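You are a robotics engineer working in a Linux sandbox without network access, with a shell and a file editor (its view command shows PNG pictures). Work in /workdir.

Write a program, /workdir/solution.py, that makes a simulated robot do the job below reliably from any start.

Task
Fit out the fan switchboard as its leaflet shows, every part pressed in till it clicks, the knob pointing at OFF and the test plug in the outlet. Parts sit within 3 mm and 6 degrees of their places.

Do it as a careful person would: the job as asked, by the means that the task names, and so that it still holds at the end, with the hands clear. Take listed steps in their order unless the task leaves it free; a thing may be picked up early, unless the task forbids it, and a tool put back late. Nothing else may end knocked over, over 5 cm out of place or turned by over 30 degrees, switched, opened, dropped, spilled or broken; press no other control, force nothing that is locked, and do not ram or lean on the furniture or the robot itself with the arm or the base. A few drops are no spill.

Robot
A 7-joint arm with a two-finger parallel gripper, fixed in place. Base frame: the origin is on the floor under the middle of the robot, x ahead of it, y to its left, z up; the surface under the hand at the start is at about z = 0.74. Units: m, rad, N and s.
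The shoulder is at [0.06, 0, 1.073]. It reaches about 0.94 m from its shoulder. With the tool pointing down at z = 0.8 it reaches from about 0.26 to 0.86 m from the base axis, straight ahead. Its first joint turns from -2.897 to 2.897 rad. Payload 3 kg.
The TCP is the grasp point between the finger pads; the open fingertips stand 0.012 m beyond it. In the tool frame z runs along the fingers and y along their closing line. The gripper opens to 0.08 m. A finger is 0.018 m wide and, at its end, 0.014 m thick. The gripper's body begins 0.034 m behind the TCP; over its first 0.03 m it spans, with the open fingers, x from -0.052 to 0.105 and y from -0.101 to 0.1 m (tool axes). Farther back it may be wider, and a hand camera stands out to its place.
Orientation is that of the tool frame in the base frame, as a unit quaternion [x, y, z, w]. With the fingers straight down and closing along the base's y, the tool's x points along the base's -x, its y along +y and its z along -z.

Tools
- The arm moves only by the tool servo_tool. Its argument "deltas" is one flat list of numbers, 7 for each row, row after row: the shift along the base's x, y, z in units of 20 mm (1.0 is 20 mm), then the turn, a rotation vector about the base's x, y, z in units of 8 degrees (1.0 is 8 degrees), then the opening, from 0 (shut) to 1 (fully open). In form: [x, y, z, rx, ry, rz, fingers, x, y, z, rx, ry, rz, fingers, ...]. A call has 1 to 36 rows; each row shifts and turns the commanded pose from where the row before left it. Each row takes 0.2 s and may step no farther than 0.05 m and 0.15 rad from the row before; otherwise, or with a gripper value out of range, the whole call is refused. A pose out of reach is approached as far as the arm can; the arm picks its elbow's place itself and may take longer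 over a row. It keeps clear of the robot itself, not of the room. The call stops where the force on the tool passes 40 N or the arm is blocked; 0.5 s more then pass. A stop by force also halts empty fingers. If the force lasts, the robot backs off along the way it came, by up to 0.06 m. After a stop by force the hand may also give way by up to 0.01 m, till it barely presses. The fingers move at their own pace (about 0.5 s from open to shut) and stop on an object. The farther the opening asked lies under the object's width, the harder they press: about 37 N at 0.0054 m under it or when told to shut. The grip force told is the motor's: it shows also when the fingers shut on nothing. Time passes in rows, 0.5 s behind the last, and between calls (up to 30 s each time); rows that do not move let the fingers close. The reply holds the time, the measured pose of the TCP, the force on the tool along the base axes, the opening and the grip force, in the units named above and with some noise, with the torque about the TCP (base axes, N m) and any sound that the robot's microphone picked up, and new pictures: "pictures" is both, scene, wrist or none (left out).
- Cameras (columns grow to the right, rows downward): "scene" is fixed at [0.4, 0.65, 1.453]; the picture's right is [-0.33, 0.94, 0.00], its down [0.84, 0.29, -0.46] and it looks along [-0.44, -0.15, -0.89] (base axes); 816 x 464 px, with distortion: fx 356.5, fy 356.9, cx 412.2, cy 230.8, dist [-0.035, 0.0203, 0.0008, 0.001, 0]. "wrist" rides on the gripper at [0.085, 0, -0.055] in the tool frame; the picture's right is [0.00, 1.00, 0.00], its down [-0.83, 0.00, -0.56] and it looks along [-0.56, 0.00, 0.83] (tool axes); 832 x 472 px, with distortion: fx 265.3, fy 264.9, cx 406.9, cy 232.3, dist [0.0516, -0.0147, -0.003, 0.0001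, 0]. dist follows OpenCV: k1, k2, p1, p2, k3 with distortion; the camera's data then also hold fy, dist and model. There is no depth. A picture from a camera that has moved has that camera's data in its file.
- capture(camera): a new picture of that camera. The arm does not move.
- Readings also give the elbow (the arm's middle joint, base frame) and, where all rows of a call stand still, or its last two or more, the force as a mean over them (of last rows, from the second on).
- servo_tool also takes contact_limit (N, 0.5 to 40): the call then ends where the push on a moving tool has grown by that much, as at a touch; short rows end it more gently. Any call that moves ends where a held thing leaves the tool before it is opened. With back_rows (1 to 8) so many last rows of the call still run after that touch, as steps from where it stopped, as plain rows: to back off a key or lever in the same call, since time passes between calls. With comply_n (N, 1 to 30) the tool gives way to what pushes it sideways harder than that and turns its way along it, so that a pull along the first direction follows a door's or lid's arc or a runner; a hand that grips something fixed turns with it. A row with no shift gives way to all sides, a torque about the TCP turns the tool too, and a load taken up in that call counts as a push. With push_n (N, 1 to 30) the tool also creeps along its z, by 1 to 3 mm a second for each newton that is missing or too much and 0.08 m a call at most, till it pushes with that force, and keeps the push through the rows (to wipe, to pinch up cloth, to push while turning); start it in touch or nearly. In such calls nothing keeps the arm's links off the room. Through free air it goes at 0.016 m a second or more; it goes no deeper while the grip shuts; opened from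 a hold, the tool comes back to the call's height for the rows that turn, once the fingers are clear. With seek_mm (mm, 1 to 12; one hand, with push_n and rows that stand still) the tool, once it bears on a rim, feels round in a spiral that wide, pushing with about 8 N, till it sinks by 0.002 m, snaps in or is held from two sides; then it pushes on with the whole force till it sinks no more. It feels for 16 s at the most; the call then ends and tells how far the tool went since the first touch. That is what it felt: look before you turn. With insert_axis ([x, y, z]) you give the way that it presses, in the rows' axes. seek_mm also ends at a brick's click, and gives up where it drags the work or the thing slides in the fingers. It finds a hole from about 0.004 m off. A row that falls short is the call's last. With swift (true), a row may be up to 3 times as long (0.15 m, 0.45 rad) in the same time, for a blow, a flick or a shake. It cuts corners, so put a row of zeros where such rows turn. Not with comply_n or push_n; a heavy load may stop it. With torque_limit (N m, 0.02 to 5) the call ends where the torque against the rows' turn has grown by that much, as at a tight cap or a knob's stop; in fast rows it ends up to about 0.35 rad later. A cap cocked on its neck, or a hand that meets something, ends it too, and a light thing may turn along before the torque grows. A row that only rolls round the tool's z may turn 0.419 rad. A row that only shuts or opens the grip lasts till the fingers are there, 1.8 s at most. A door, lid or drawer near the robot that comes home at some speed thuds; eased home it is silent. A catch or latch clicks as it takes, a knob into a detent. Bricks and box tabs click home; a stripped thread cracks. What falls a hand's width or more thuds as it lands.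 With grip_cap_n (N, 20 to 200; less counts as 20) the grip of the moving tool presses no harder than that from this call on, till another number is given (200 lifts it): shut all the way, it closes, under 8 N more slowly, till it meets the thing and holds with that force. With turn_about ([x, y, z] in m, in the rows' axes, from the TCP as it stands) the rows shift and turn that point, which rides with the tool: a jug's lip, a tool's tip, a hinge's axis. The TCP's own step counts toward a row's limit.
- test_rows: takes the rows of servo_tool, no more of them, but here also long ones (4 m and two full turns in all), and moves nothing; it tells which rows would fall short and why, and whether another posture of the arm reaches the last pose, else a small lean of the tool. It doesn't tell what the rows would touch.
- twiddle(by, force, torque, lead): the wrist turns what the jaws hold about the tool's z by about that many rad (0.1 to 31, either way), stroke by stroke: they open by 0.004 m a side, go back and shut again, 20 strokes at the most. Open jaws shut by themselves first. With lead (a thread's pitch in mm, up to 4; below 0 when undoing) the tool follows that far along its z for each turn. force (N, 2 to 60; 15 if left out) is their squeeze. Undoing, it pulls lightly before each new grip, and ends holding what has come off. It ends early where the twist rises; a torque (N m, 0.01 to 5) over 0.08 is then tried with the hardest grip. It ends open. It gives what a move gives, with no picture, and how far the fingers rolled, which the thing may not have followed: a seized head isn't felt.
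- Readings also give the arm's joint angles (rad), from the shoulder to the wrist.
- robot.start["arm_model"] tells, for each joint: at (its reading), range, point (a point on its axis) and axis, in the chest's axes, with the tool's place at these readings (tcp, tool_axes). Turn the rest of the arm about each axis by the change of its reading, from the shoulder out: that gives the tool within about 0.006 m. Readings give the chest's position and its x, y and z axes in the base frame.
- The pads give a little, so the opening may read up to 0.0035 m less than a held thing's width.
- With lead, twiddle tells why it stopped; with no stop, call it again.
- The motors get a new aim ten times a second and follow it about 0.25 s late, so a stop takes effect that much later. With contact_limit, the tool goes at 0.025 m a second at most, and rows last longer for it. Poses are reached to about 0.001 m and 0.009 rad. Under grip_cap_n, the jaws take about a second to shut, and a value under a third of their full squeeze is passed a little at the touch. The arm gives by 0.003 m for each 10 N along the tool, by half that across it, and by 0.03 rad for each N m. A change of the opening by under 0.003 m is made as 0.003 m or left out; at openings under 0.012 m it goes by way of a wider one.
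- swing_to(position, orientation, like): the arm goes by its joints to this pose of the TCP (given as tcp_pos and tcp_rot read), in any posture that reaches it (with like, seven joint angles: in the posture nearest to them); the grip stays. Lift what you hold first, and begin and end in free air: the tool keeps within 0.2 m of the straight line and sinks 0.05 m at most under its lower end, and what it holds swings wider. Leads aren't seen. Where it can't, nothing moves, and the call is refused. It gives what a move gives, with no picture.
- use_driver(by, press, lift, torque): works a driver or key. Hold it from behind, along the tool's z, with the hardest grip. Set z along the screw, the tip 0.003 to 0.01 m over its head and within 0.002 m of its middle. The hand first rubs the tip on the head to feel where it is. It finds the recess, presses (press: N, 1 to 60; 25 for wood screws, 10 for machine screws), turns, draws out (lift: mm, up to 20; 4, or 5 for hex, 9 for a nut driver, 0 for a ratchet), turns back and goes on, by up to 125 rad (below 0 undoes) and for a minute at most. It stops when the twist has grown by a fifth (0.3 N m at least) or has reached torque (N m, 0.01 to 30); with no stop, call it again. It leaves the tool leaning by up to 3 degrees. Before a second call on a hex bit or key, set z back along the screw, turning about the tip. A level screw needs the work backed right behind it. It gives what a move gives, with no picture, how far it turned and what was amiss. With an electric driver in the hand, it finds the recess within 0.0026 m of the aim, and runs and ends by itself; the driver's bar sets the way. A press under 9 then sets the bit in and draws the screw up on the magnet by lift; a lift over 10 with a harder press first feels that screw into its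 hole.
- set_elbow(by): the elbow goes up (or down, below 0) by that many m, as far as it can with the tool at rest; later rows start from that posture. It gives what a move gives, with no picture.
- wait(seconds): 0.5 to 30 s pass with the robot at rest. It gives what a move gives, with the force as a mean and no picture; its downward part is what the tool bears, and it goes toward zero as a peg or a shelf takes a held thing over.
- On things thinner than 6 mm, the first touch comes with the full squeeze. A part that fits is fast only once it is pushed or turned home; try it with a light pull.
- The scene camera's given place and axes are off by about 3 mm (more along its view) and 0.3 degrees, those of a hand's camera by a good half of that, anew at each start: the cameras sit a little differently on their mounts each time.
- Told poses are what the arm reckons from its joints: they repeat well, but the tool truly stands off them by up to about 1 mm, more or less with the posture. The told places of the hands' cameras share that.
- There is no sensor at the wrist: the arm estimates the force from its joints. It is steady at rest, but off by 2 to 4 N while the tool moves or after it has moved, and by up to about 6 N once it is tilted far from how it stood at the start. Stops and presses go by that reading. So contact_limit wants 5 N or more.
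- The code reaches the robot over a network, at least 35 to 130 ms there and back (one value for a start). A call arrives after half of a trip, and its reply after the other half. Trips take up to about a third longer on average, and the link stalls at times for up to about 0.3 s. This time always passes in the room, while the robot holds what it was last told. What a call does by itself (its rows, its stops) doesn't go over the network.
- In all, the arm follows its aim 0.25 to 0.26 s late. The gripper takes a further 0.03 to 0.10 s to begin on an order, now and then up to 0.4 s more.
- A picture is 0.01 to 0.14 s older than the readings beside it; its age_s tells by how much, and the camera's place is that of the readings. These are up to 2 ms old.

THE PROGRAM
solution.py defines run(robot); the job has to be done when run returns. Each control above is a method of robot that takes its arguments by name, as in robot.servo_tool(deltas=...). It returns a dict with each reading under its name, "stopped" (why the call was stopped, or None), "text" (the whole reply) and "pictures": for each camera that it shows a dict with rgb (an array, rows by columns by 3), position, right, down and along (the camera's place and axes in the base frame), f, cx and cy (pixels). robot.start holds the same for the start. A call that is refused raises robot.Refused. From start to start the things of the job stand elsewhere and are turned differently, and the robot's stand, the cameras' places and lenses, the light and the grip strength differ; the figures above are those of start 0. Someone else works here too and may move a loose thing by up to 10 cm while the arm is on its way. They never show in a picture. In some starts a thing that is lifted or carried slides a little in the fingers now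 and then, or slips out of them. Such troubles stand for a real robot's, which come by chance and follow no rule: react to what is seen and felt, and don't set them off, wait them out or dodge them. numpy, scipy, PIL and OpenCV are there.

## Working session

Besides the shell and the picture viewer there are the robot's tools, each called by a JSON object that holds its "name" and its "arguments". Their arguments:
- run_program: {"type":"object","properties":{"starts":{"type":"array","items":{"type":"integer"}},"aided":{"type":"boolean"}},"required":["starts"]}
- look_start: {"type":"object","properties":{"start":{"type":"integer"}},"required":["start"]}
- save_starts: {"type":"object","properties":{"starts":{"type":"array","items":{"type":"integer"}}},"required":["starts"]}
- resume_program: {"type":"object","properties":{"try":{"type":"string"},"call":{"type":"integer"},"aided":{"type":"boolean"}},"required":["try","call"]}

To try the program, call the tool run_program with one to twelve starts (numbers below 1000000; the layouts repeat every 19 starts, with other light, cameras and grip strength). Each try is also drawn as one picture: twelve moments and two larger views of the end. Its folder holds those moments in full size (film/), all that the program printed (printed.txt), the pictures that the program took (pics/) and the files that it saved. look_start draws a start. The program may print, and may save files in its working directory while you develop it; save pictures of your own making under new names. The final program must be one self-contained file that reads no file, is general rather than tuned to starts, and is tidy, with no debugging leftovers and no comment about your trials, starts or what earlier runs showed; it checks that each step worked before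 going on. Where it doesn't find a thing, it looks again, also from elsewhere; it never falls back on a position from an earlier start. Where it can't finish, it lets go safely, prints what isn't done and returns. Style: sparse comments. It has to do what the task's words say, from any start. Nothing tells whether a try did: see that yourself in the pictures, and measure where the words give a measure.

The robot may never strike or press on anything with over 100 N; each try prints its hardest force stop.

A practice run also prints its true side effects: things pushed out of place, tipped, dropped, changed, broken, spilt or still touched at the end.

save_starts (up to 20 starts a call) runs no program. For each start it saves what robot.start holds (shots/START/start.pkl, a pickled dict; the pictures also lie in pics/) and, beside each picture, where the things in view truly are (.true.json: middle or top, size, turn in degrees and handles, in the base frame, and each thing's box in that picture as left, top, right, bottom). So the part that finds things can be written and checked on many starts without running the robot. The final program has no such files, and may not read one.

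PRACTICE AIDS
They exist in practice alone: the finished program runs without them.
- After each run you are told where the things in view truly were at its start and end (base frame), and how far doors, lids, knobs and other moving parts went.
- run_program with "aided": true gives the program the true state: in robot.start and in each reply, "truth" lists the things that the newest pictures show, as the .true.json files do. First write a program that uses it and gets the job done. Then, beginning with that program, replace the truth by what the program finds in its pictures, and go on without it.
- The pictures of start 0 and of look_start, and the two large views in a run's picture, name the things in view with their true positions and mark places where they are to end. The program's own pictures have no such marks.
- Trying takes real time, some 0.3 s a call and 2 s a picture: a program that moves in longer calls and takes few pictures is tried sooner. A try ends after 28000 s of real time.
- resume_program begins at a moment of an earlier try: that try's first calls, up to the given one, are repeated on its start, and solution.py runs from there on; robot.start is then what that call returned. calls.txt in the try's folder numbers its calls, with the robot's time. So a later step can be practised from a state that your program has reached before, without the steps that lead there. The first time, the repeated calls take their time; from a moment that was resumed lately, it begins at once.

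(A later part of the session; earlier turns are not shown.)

View /workdir/v/a.png

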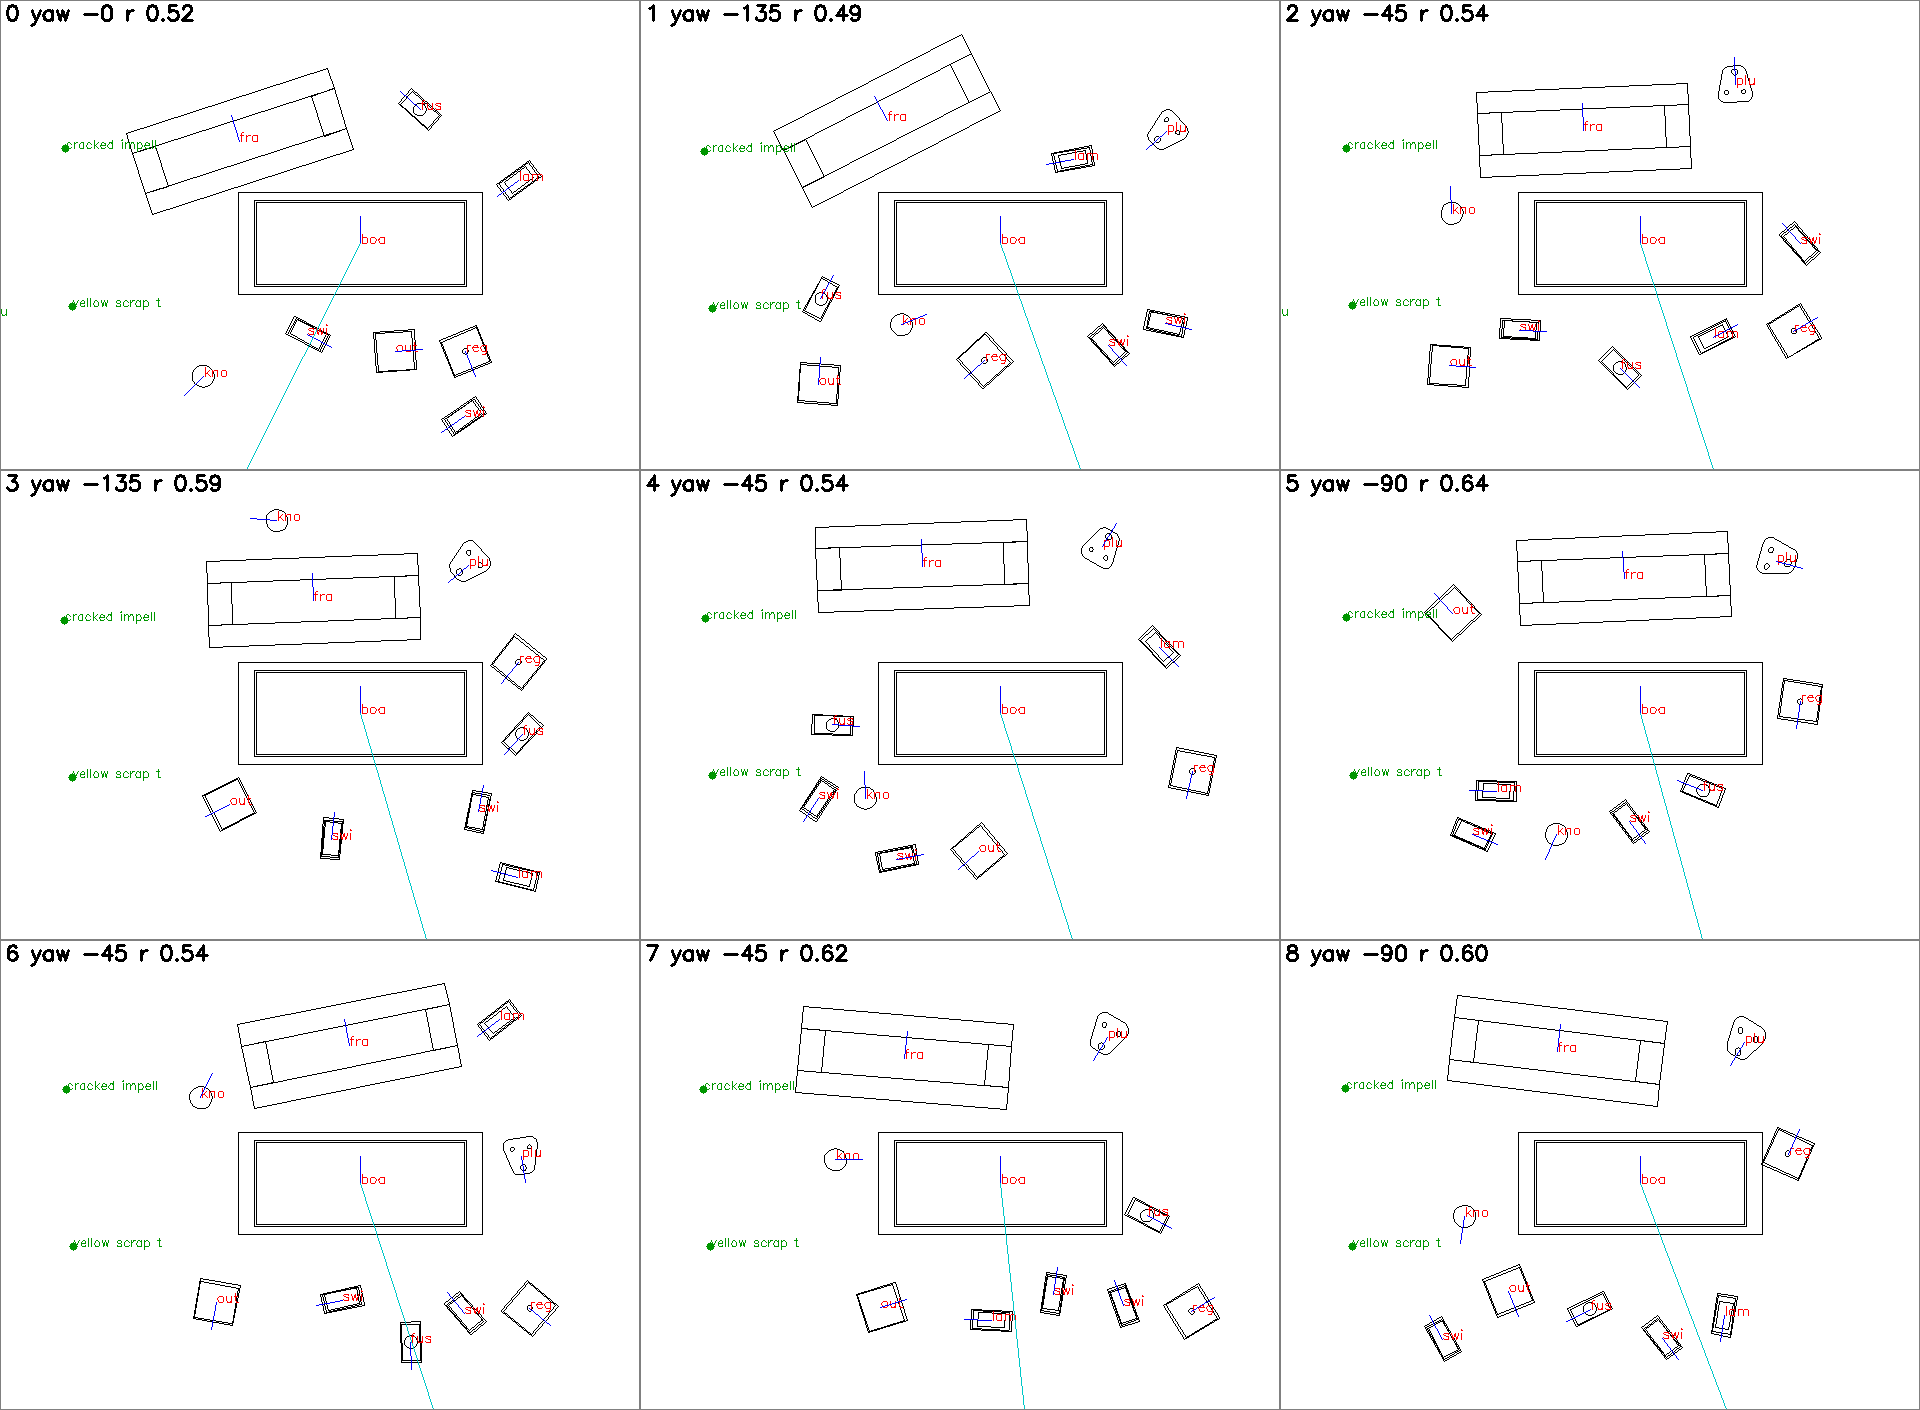

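View /workdir/v/b.png

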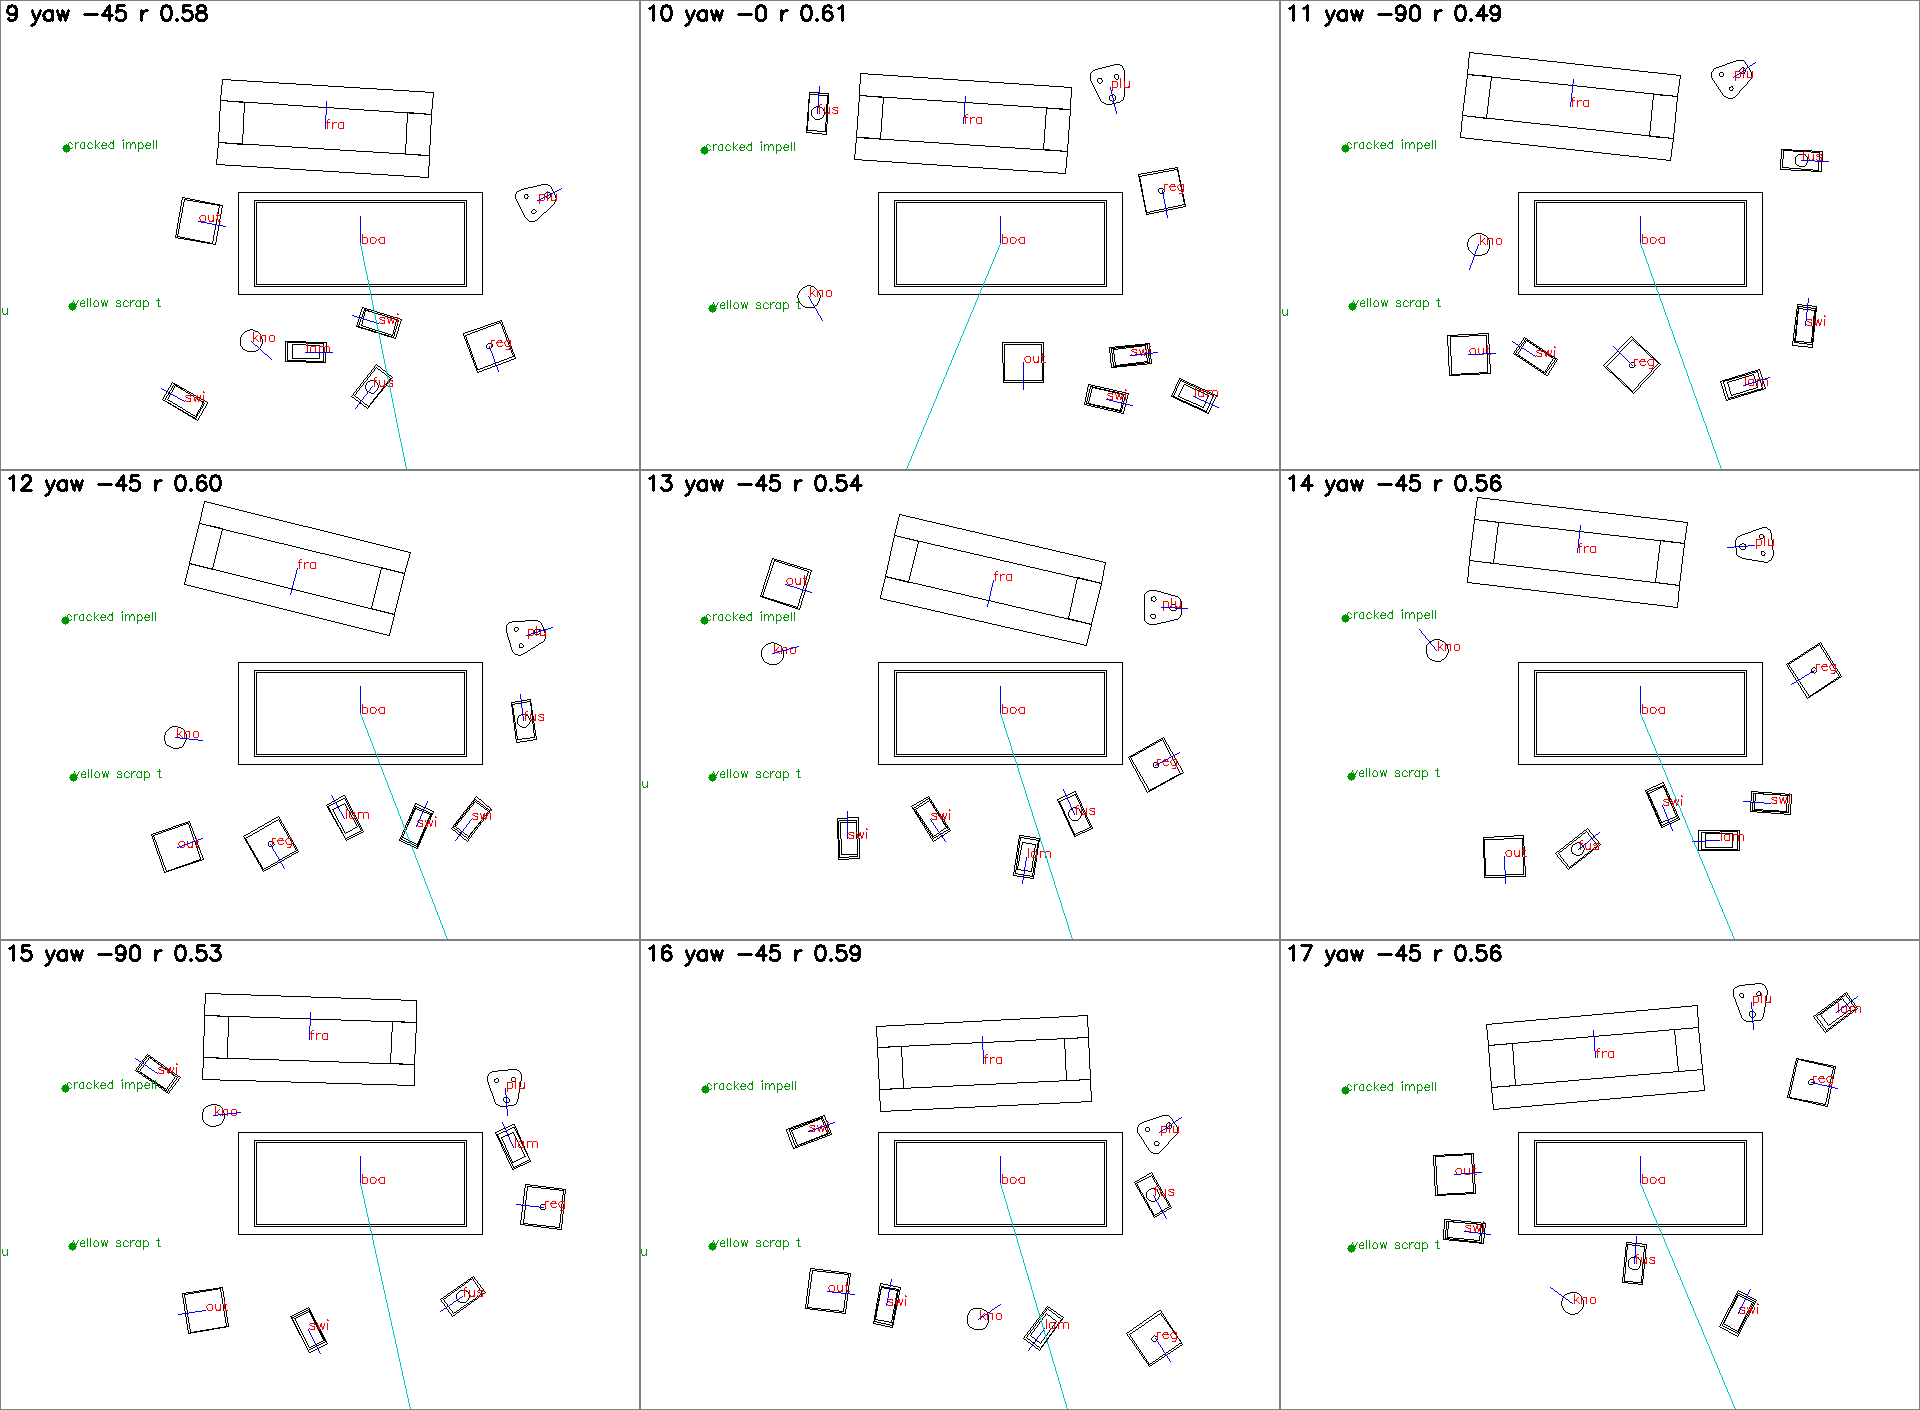

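```bash
cd /workdir && cat /tmp/ts0.txt /tmp/ts1.txt; ls runs; ls runs/007*/ runs/008*/film; cut -c1-260 runs/007*/printed.txt | head -40
```

```text
0: fuse 0.62+0.74 (0.00,0.45) lamp 0.61+0.85 (0.00,0.84) swit 0.69+0.83/0.64+0.91 (0.00,1.14) regu 0.69+0.74+0.6 (0.00,1.02) outl 0.82+0.86+0.9 (0.00,1.14) fram 0.81+0.97 (0.00,0.49) knob 0.85+0.83+0.8 (0.00,1.10) plug  (0.00,1.17)!!  26s
1: fuse 0.65+0.86 (0.00,0.82) lamp 0.71+0.86 (0.00,0.97) swit 0.68+0.83/0.70+0.88 (0.00,1.38) regu 0.76+0.70+0.6 (0.00,0.89) outl 0.85+0.91+0.9 (0.00,1.23) fram 0.79+0.98 (0.00,0.00) knob 0.94+0.79+0.8 (0.00,0.00) plug 0.81+0.67+0.9 (0.83,0.76)  24s
2: fuse 0.55+0.77 (0.00,0.68) lamp 0.76+0.87 (0.00,0.85) swit 0.68+0.82/0.57+0.85 (0.00,1.30) regu 0.72+0.59+0.6 (0.00,1.13) outl 0.85+0.88+0.9 (0.00,1.30) fram 0.90+0.99 (0.00,0.00) knob 0.82+0.78+0.8 (0.00,1.10) plug 0.75+0.67+0.9 (0.34,0.71)  24s
3: fuse 0.66+0.55 (0.00,0.84) lamp 0.77+0.91 (0.00,0.78) swit 0.78+0.81/0.70+0.82 (0.00,1.16) regu 0.58+0.69+0.5 (0.00,0.82) outl 0.73+0.85+0.9 (0.00,1.18) fram 0.85+0.94 (0.00,0.00) knob 0.78+0.61+0.8 (0.00,1.14) plug 0.68+0.62+0.8 (0.99,0.73)  24s
4: fuse 0.63+0.75 (0.00,0.83) lamp 0.69+0.88 (0.00,0.87) swit 0.74+0.86/0.74+0.88 (0.00,1.14) regu 0.68+0.71+0.5 (0.00,0.81) outl 0.83+0.83+0.9 (0.00,0.00) fram 0.79+0.99 (0.00,0.00) knob 0.83+0.82+0.8 (0.00,0.00) plug 0.77+0.69+0.9 (0.00,0.69)  21s
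5: fuse 0.61+0.65 (0.00,0.73) lamp 0.63+0.85 (0.00,0.67) swit 0.60+0.81/0.57+0.88 (0.00,1.28) regu 0.53+0.77+0.6 (0.00,1.08) outl 0.71+0.88+0.9 (0.00,1.00) fram 0.74+0.99 (0.00,1.17) knob 0.74+0.83+0.8 (0.00,0.00) plug 0.55+0.54+0.9 (0.00,0.73)  22s
6: fuse 0.53+0.72 (0.00,0.74) lamp 0.57+0.77 (0.00,0.76) swit 0.59+0.82/0.67+0.77 (0.00,1.22) regu 0.55+0.76+0.6 (0.00,0.98) outl 0.67+0.87+0.9 (0.00,1.09) fram 0.66+0.95 (0.00,1.08) knob 0.64+0.76+0.7 (0.00,0.98) plug 0.79+0.63+0.9 (0.00,0.64)  18s
7: fuse 0.61+0.53 (0.00,0.65) lamp 0.78+0.86 (0.00,0.00) swit 0.56+0.72/0.65+0.73 (0.00,1.27) regu 0.67+0.62+0.5 (0.00,0.82) outl 0.75+0.73+0.9 (0.00,0.00) fram 0.81+0.99 (0.00,0.89) knob 0.86+0.82+0.8 (0.00,0.94) plug 0.81+0.74+0.9 (1.01,0.71)  22s
8: fuse 0.57+0.69 (0.00,0.66) lamp 0.66+0.75 (0.00,0.82) swit 0.64+0.74/0.55+0.84 (0.00,1.22) regu 0.68+0.70+0.6 (0.00,0.94) outl 0.76+0.83+0.9 (0.00,1.29) fram 0.84+0.90 (0.00,0.85) knob 0.81+0.79+0.8 (0.00,0.00) plug MISS (1.00,0.64)!!  21s
9: fuse 0.61+0.77 (0.00,0.91) lamp 0.72+0.85 (0.00,0.85) swit 0.69+0.84/0.58+0.89 (0.00,1.21) regu 0.78+0.67+0.6 (0.00,0.00) outl 0.94+0.78+0.9 (0.00,1.21) fram 0.82+0.97 (0.00,0.80) knob 0.90+0.82+0.8 (0.00,1.14) plug 0.93+0.74+0.9 (0.83,0.73)  20s
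10: fuse 0.70+0.79 (0.00,0.72) lamp 0.57+0.90 (0.00,1.20) swit 0.77+0.86/0.75+0.88 (0.00,1.14) regu 0.66+0.81+0.6 (0.00,1.46) outl 0.88+0.88+0.9 (0.00,0.97) fram 0.80+0.95 (0.00,0.73) knob 0.76+0.81+0.8 (0.00,1.01) plug 0.80+0.73+0.9 (0.44,0.79)  26s
11: fuse 0.56+0.90 (0.00,0.81) lamp 0.70+0.86 (0.00,1.02) swit 0.78+0.86/0.73+0.87 (0.00,1.03) regu 0.79+0.70+0.6 (0.00,0.86) outl 0.85+0.85+0.9 (0.00,1.16) fram 0.81+0.98 (0.00,0.00) knob 0.94+0.83+0.8 (0.00,1.14) plug 0.89+0.63+0.9 (0.00,0.81)  26s
12: fuse 0.57+0.65 (0.00,0.78) lamp 0.69+0.87 (0.00,0.81) swit 0.69+0.85/0.81+0.84 (0.00,1.25) regu 0.72+0.80+0.6 (0.00,0.87) outl 0.81+0.86+0.9 (0.00,1.20) fram 0.80+0.99 (0.00,0.00) knob 0.86+0.79+0.8 (0.00,1.06) plug 0.88+0.67+0.9 (0.31,0.69)  25s
13: fuse 0.63+0.62 (0.00,0.79) lamp 0.68+0.84 (0.00,0.75) swit 0.68+0.84/0.64+0.87 (0.00,1.30) regu 0.69+0.69+0.5 (0.00,1.02) outl 0.66+0.87+0.8 (0.00,1.22) fram 0.80+0.99 (0.00,1.24) knob MISS (1.62,1.21)!! plug MISS (1.69,0.66)!!  28s
14: fuse 0.69+0.74 (0.00,0.83) lamp 0.73+0.84 (0.00,0.60) swit 0.67+0.83/0.62+0.80 (0.00,1.31) regu 0.69+0.71+0.6 (0.00,0.76) outl 0.87+0.89+0.9 (0.00,1.23) fram 0.85+0.99 (0.00,0.00) knob 0.85+0.76+0.8 (0.00,1.12) plug 0.76+0.73+0.8 (0.81,0.74)  22s
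15: fuse 0.54+0.60 (0.00,0.90) lamp 0.65+0.87 (0.00,0.51) swit 0.64+0.82/0.71+0.86 (0.00,1.15) regu 0.63+0.76+0.7 (0.00,0.65) outl 0.64+0.86+0.9 (0.00,1.12) fram 0.89+0.99 (0.00,0.00) knob 0.78+0.82+0.7 (0.00,1.37) plug 0.76+0.80+0.8 (0.94,0.79)  22s
16: fuse 0.54+0.62 (0.00,0.76) lamp 0.64+0.84 (0.00,0.75) swit 0.79+0.86/0.74+0.88 (0.00,1.14) regu 0.68+0.72+0.7 (0.00,0.74) outl 0.75+0.85+0.9 (0.00,1.21) fram 0.80+0.98 (0.00,0.99) knob 0.80+0.88+0.8 (0.00,1.08) plug 0.72+0.78+0.8 (0.87,0.85)  18s
17: fuse 0.58+0.64 (0.00,0.74) lamp 0.61+0.87 (0.00,0.87) swit 0.71+0.86/0.72+0.87 (0.00,1.16) regu 0.72+0.82+0.7 (0.00,0.87) outl 0.81+0.81+0.9 (0.00,1.13) fram 0.88+0.99 (0.00,0.00) knob 0.88+0.81+0.8 (0.00,1.08) plug 0.78+0.70+0.9 (1.09,0.71)  17s
18: fuse 0.61+0.71 (0.00,0.76) lamp 0.64+0.80 (0.00,0.82) swit 0.66+0.81/MISS (0.00,1.24) regu 0.71+0.67+0.6 (0.00,0.97) outl 0.72+0.86+0.9 (0.00,1.04) fram 0.84+0.91 (0.00,0.00) knob 0.78+0.77+0.6 (0.00,1.05) plug 0.81+0.45+0.9 (0.00,0.66)  16s
002_start0
003_start0
004_start0
005_start0
006_start0
007_start0
008_start0
009_start1
009_start2
010_start0
010_start10
010_start3
010_start4
010_start5
010_start6
010_start7
010_start8
010_start9
011_start11
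011_start12
011_start13
011_start14
011_start15
011_start16
011_start17
011_start18
011_start7
012_start0
runs/007_start0/:
calls.txt
film
film.png
m0_above.pkl
m0_done.pkl
m0_grip.pkl
m0_pre.pkl
m0_seek.pkl
m1_above.pkl
m1_done.pkl
m1_grip.pkl
m1_pre.pkl
m1_seek.pkl
m2_above.pkl
m2_done.pkl
m2_grip.pkl
m2_pre.pkl
m2_seek.pkl
m3_above.pkl
m3_done.pkl
m3_grip.pkl
m3_pre.pkl
m3_seek.pkl
m4_above.pkl
m4_done.pkl
m4_grip.pkl
m4_pre.pkl
m4_seek.pkl
m5_above.pkl
m5_done.pkl
m5_grip.pkl
m5_pre.pkl
m5_seek.pkl
pics
printed.txt
solution.py
tmp.pkl

runs/008_start0/film:
00_0s.png
01_19s.png
02_37s.png
03_49s.png
04_66s.png
05_83s.png
06_102s.png
07_122s.png
08_161s.png
09_180s.png
10_213s.png
11_238s.png
black fuse module 9.7 [268.3 658.2 771.3] err [-0.7  0.2 -0.7] [0.16 0.2  0.05] F [-0.9, 0.2, -0.3] 0.0442 []
above 15.2 [155.5 464.4 812.7] err [-1.05  0.   -0.8 ] [-0.11 -0.11  0.  ] F [-2.2, 0.8, 0.7] 0.0442 []
seek 19.3 [155.9 464.9 793.5] err [0. 0. 0.] [0.11 0.11 0.23] F [-2.1, 0.8, 5.1] 0.0442 ['the tool went since the first touch: [0.0001, -0.0005, -0.0113]', 'heard: snap', 'stopped in row 3: it sank and bears again, or is held from two sides; the commanded pose
    black fuse module [0.156, 0.465, 0.78] 1.0 0 [0.762, 0.798]
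push 20.5 [155.9 464.9 793.5] err [0. 0. 3.] [0.11 0.11 0.23] F [-2.2, -0.8, 10.1] 0.0442 []
push 21.5 [155.8 464.9 793.4] err [-0.1  0.   5.9] [0.11 0.11 0.23] F [-3.1, -3.3, 17.4] 0.0442 []
push 22.6 [155.8 465.  793.4] err [-0.1  0.1  8.9] [0.11 0.11 0.23] F [-3.6, -6.1, 25.2] 0.0442 []
push 23.6 [155.8 465.  793.3] err [-0.1  0.1 11.8] [0.11 0.11 0.23] F [-4.0, -8.3, 33.0] 0.0442 []
    black fuse module [0.156, 0.465, 0.78] 1.0 0 [0.762, 0.798]
red lamp module 36.8 [410.6 535.  771.9] err [-0.4  0.  -0.1] [-0.05 -0.1   0.18] F [0.1, -0.8, -0.9] 0.0442 []
above 43.8 [180.4 465.1 813. ] err [ 0.15  0.7  -0.5 ] [0.23 0.11 0.11] F [-1.3, 0.5, 1.2] 0.0442 []
seek 49.2 [179.  464.7 793.3] err [0. 0. 0.] [ 0.11  0.34 -0.46] F [0.0, 0.4, 3.7] 0.0442 ['the tool went since the first touch: [-0.0006, -0.0008, -0.017]', 'heard: snap', 'stopped in row 3: it sank and bears again, or is held from two sides; the commanded po
    red lamp module [0.179, 0.465, 0.777] -1.0 0 [0.762, 0.793]
push 50.4 [179.  464.7 793.3] err [0. 0. 3.] [ 0.11  0.34 -0.46] F [0.0, -1.6, 8.5] 0.0442 []
push 51.4 [179.  464.8 793.3] err [0.  0.1 6. ] [ 0.11  0.34 -0.46] F [-0.6, -4.3, 16.2] 0.0442 []
push 52.4 [179.  464.8 793.2] err [0.  0.1 8.9] [ 0.11  0.34 -0.46] F [-1.5, -6.8, 23.8] 0.0442 []
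push 53.5 [179.  464.9 793.2] err [ 0.   0.2 11.9] [ 0.11  0.34 -0.46] F [-2.2, -9.2, 31.2] 0.0442 []
    red lamp module [0.179, 0.465, 0.777] 0.0 0 [0.762, 0.793]
white switch module 65.9 [177.3 364.1 771.4] err [ 0.3  0.1 -0.6] [-0.49  0.37 -0.41] F [-1.7, -1.5, 2.4] 0.0442 []
above 72.9 [200.  465.3 813.1] err [-0.05  0.9  -0.4 ] [-0.11 -0.34 -0.8 ] F [0.9, 0.5, 0.8] 0.0442 []
seek 78.1 [201.2 464.8 798.4] err [0. 0. 0.] [ 0.8  -1.03  0.34] F [0.9, 0.3, 2.6] 0.0442 ['the tool went since the first touch: [0.0005, -0.0002, -0.012]', 'stopped in row 3: it sank and bears again, or is held from two sides; the commanded pose is now the me
    white switch module [0.201, 0.465, 0.783] 0.0 1 [0.767, 0.8]
    white switch module [0.35, 0.273, 0.756] 125.0 0 [0.74, 0.772]
push 79.2 [201.2 464.8 798.4] err [0. 0. 3.] [ 0.69 -1.03  0.34] F [0.0, -1.8, 9.6] 0.0442 []
push 80.3 [201.2 464.8 797.5] err [0.  0.  5.1] [ 0.69 -1.15  0.34] F [-0.2, -3.5, 15.8] 0.0442 []
push 81.3 [201.3 465.  793.6] err [0.1 0.2 4.2] [ 0.57 -0.92  0.23] F [0.2, -2.1, 13.1] 0.0442 ['heard: snap']
push 82.4 [201.3 465.1 793.5] err [0.1 0.3 7.1] [ 0.34 -0.92  0.34] F [-0.5, -4.0, 20.5] 0.0442 []
push 83.4 [201.3 465.2 793.2] err [0.1 0.4 9.8] [ 0.34 -1.03  0.34] F [-0.8, -6.0, 28.5] 0.0442 []
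    white switch module [0.201, 0.465, 0.778] 0.0 0 [0.762, 0.795]
    white switch module [0.35, 0.273, 0.756] 125.0 0 [0.74, 0.772]
white switch module 96.5 [350.  273.7 771.9] err [ 0.   0.7 -0.1] [-0.33 -1.12  0.49] F [-1.4, 1.6, 1.6] 0.0442 []
above 103.5 [268.4 465.2 813.8] err [-0.65  0.8   0.3 ] [-0.92  1.15  0.69] F [-0.3, -0.9, 0.6] 0.0442 []
seek 107.5 [269.1 466.1 799.1] err [0. 0. 0.] [-2.98  1.37  0.  ] F [-1.9, 0.1, 9.6] 0.0442 []
    white switch module [0.201, 0.465, 0.778] 0.0 0 [0.762, 0.795]
    white switch module [0.269, 0.465, 0.784] 0.0 2 [0.766, 0.801]
push 108.9 [269.1 466.1 798.7] err [0.  0.  2.6] [-2.98  1.37  0.  ] F [-3.0, -2.2, 14.9] 0.0442 []
push 109.9 [269.3 466.1 797.7] err [0.2 0.  4.6] [-2.86  1.37  0.  ] F [-4.3, -3.5, 19.1] 0.0442 []
push 111.0 [269.2 466.  794.4] err [ 0.1 -0.1  4.3] [-2.64  1.26 -0.11] F [-5.9, -3.2, 19.4] 0.0442 ['heard: snap']
push 112.0 [269.2 466.  794.3] err [ 0.1 -0.1  7.2] [-2.52  1.26 -0.11] F [-6.8, -5.7, 26.3] 0.0442 []
    white switch module [0.201, 0.465, 0.778] 0.0 0 [0.762, 0.795]
```

```bash
cd /workdir && grep -a "^seek" runs/007*/printed.txt | cut -c60-420 | head -4; cut -c1-330 runs/008*/printed.txt | tail -22; python3 - <<'E'
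import cv2
ims=[cv2.imread(f'/workdir/runs/008_start0/film/{f}') for f in ['08_161s.png','09_180s.png','10_213s.png','11_238s.png']]
import numpy as np
print(ims[0].shape)
cv2.imwrite('/workdir/v/a.png',np.vstack([np.hstack(ims[:2]),np.hstack(ims[2:])]))
E
```

```text
3] F [-2.1, 0.8, 5.1] 0.0442 ['the tool went since the first touch: [0.0001, -0.0005, -0.0113]', 'heard: snap', 'stopped in row 3: it sank and bears again, or is held from two sides; the commanded pose is now the measured one']
0.46] F [0.0, 0.4, 3.7] 0.0442 ['the tool went since the first touch: [-0.0006, -0.0008, -0.017]', 'heard: snap', 'stopped in row 3: it sank and bears again, or is held from two sides; the commanded pose is now the measured one']
0.34] F [0.9, 0.3, 2.6] 0.0442 ['the tool went since the first touch: [0.0005, -0.0002, -0.012]', 'stopped in row 3: it sank and bears again, or is held from two sides; the commanded pose is now the measured one']
 0.  ] F [-1.9, 0.1, 9.6] 0.0442 []
 207.8 [340.1 464.5 809.2] err [ 0.8 -0.3  0.2] [ 0.08 -0.24  0.49] F [-1.2, 0.8, 1.1] 0.0258 []
    cover frame [0.236, 0.464, 0.796] 0.0 0 [0.791, 0.802]
 209.4 [340.2 464.7 807.7] err [ 0.9 -0.1  1.7] [0.16 0.16 0.4 ] F [-0.1, 1.9, 4.0] 0.0258 []
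    cover frame [0.236, 0.464, 0.796] 0.0 0 [0.79, 0.802]
 210.8 [340.3 464.8 805.6] err [1.  0.  2.1] [0.4  0.24 0.4 ] F [0.5, 0.0, 5.9] 0.0258 []
    cover frame [0.236, 0.464, 0.796] 0.0 2 [0.787, 0.806]
open 212.3 [340.1 464.7 805.6] err [ 0.8 -0.1  2.1] [0.4  0.24 0.4 ] F [-1.1, 0.7, 1.0] 0.0358 []
    cover frame [0.235, 0.464, 0.792] 0.0 9 [0.78, 0.805]
push 218.4 [235.3 464.9 812.1] err [0.  0.1 3.1] [0.   0.   0.34] F [-1.4, -1.0, 7.8] 0.0577 []
push 219.4 [235.4 464.9 811.9] err [0.1 0.1 5.9] [0.11 0.11 0.34] F [-2.6, -3.9, 15.5] 0.0577 []
push 220.4 [235.5 464.9 811.7] err [0.2 0.1 8.7] [0.23 0.23 0.23] F [-3.6, -6.8, 23.5] 0.0577 []
push 221.4 [235.6 464.9 811.6] err [ 0.3  0.1 11.6] [0.34 0.34 0.23] F [-4.6, -8.6, 28.3] 0.0577 []
    cover frame [0.236, 0.464, 0.792] 1.0 9 [0.78, 0.805]
    speed knob [0.061, 0.318, 0.749] 138.0 0 [0.74, 0.757]
grip 227.7 [ 60.3 317.6 757.5] err [-0.7 -0.4 -0.5] [-0.21 -0.09  0.52] F [-1.4, 3.4, 1.0] 0.023 []
    speed knob [0.236, 0.465, 0.841] 90.0 0 [0.833, 0.85]
 232.8 [235. 465. 850.] err [-0.3  0.   0. ] [0.09 0.33 0.68] F [-0.5, 0.4, -0.9] 0.023 []
[0.897, 0.26, 0.295, 2.409, -0.15, 0.489, 1.827]
 234.2 [235.1 464.8 822.4] err [-0.2 -0.2  0.4] [-0.11  0.23  0.11] F [-0.6, 0.3, 2.0] 0.023 []
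    speed knob [0.235, 0.465, 0.813] 89.0 0 [0.805, 0.822]
seek 237.4 [234.9 465.4 811.7] err [0. 0. 0.] [ 1.03  0.69 -0.34] F [-0.4, 1.0, 2.3] 0.023 ['the tool went since the first touch: [-0.0003, 0.0, -0.0051]', 'stopped in row 3: it sank and bears again, or is held from two sides; the commanded pose is now the measured one']
    speed knob [0.235, 0.465, 0.803] 89.0 1 [0.794, 0.812]
(400, 640, 3)
```

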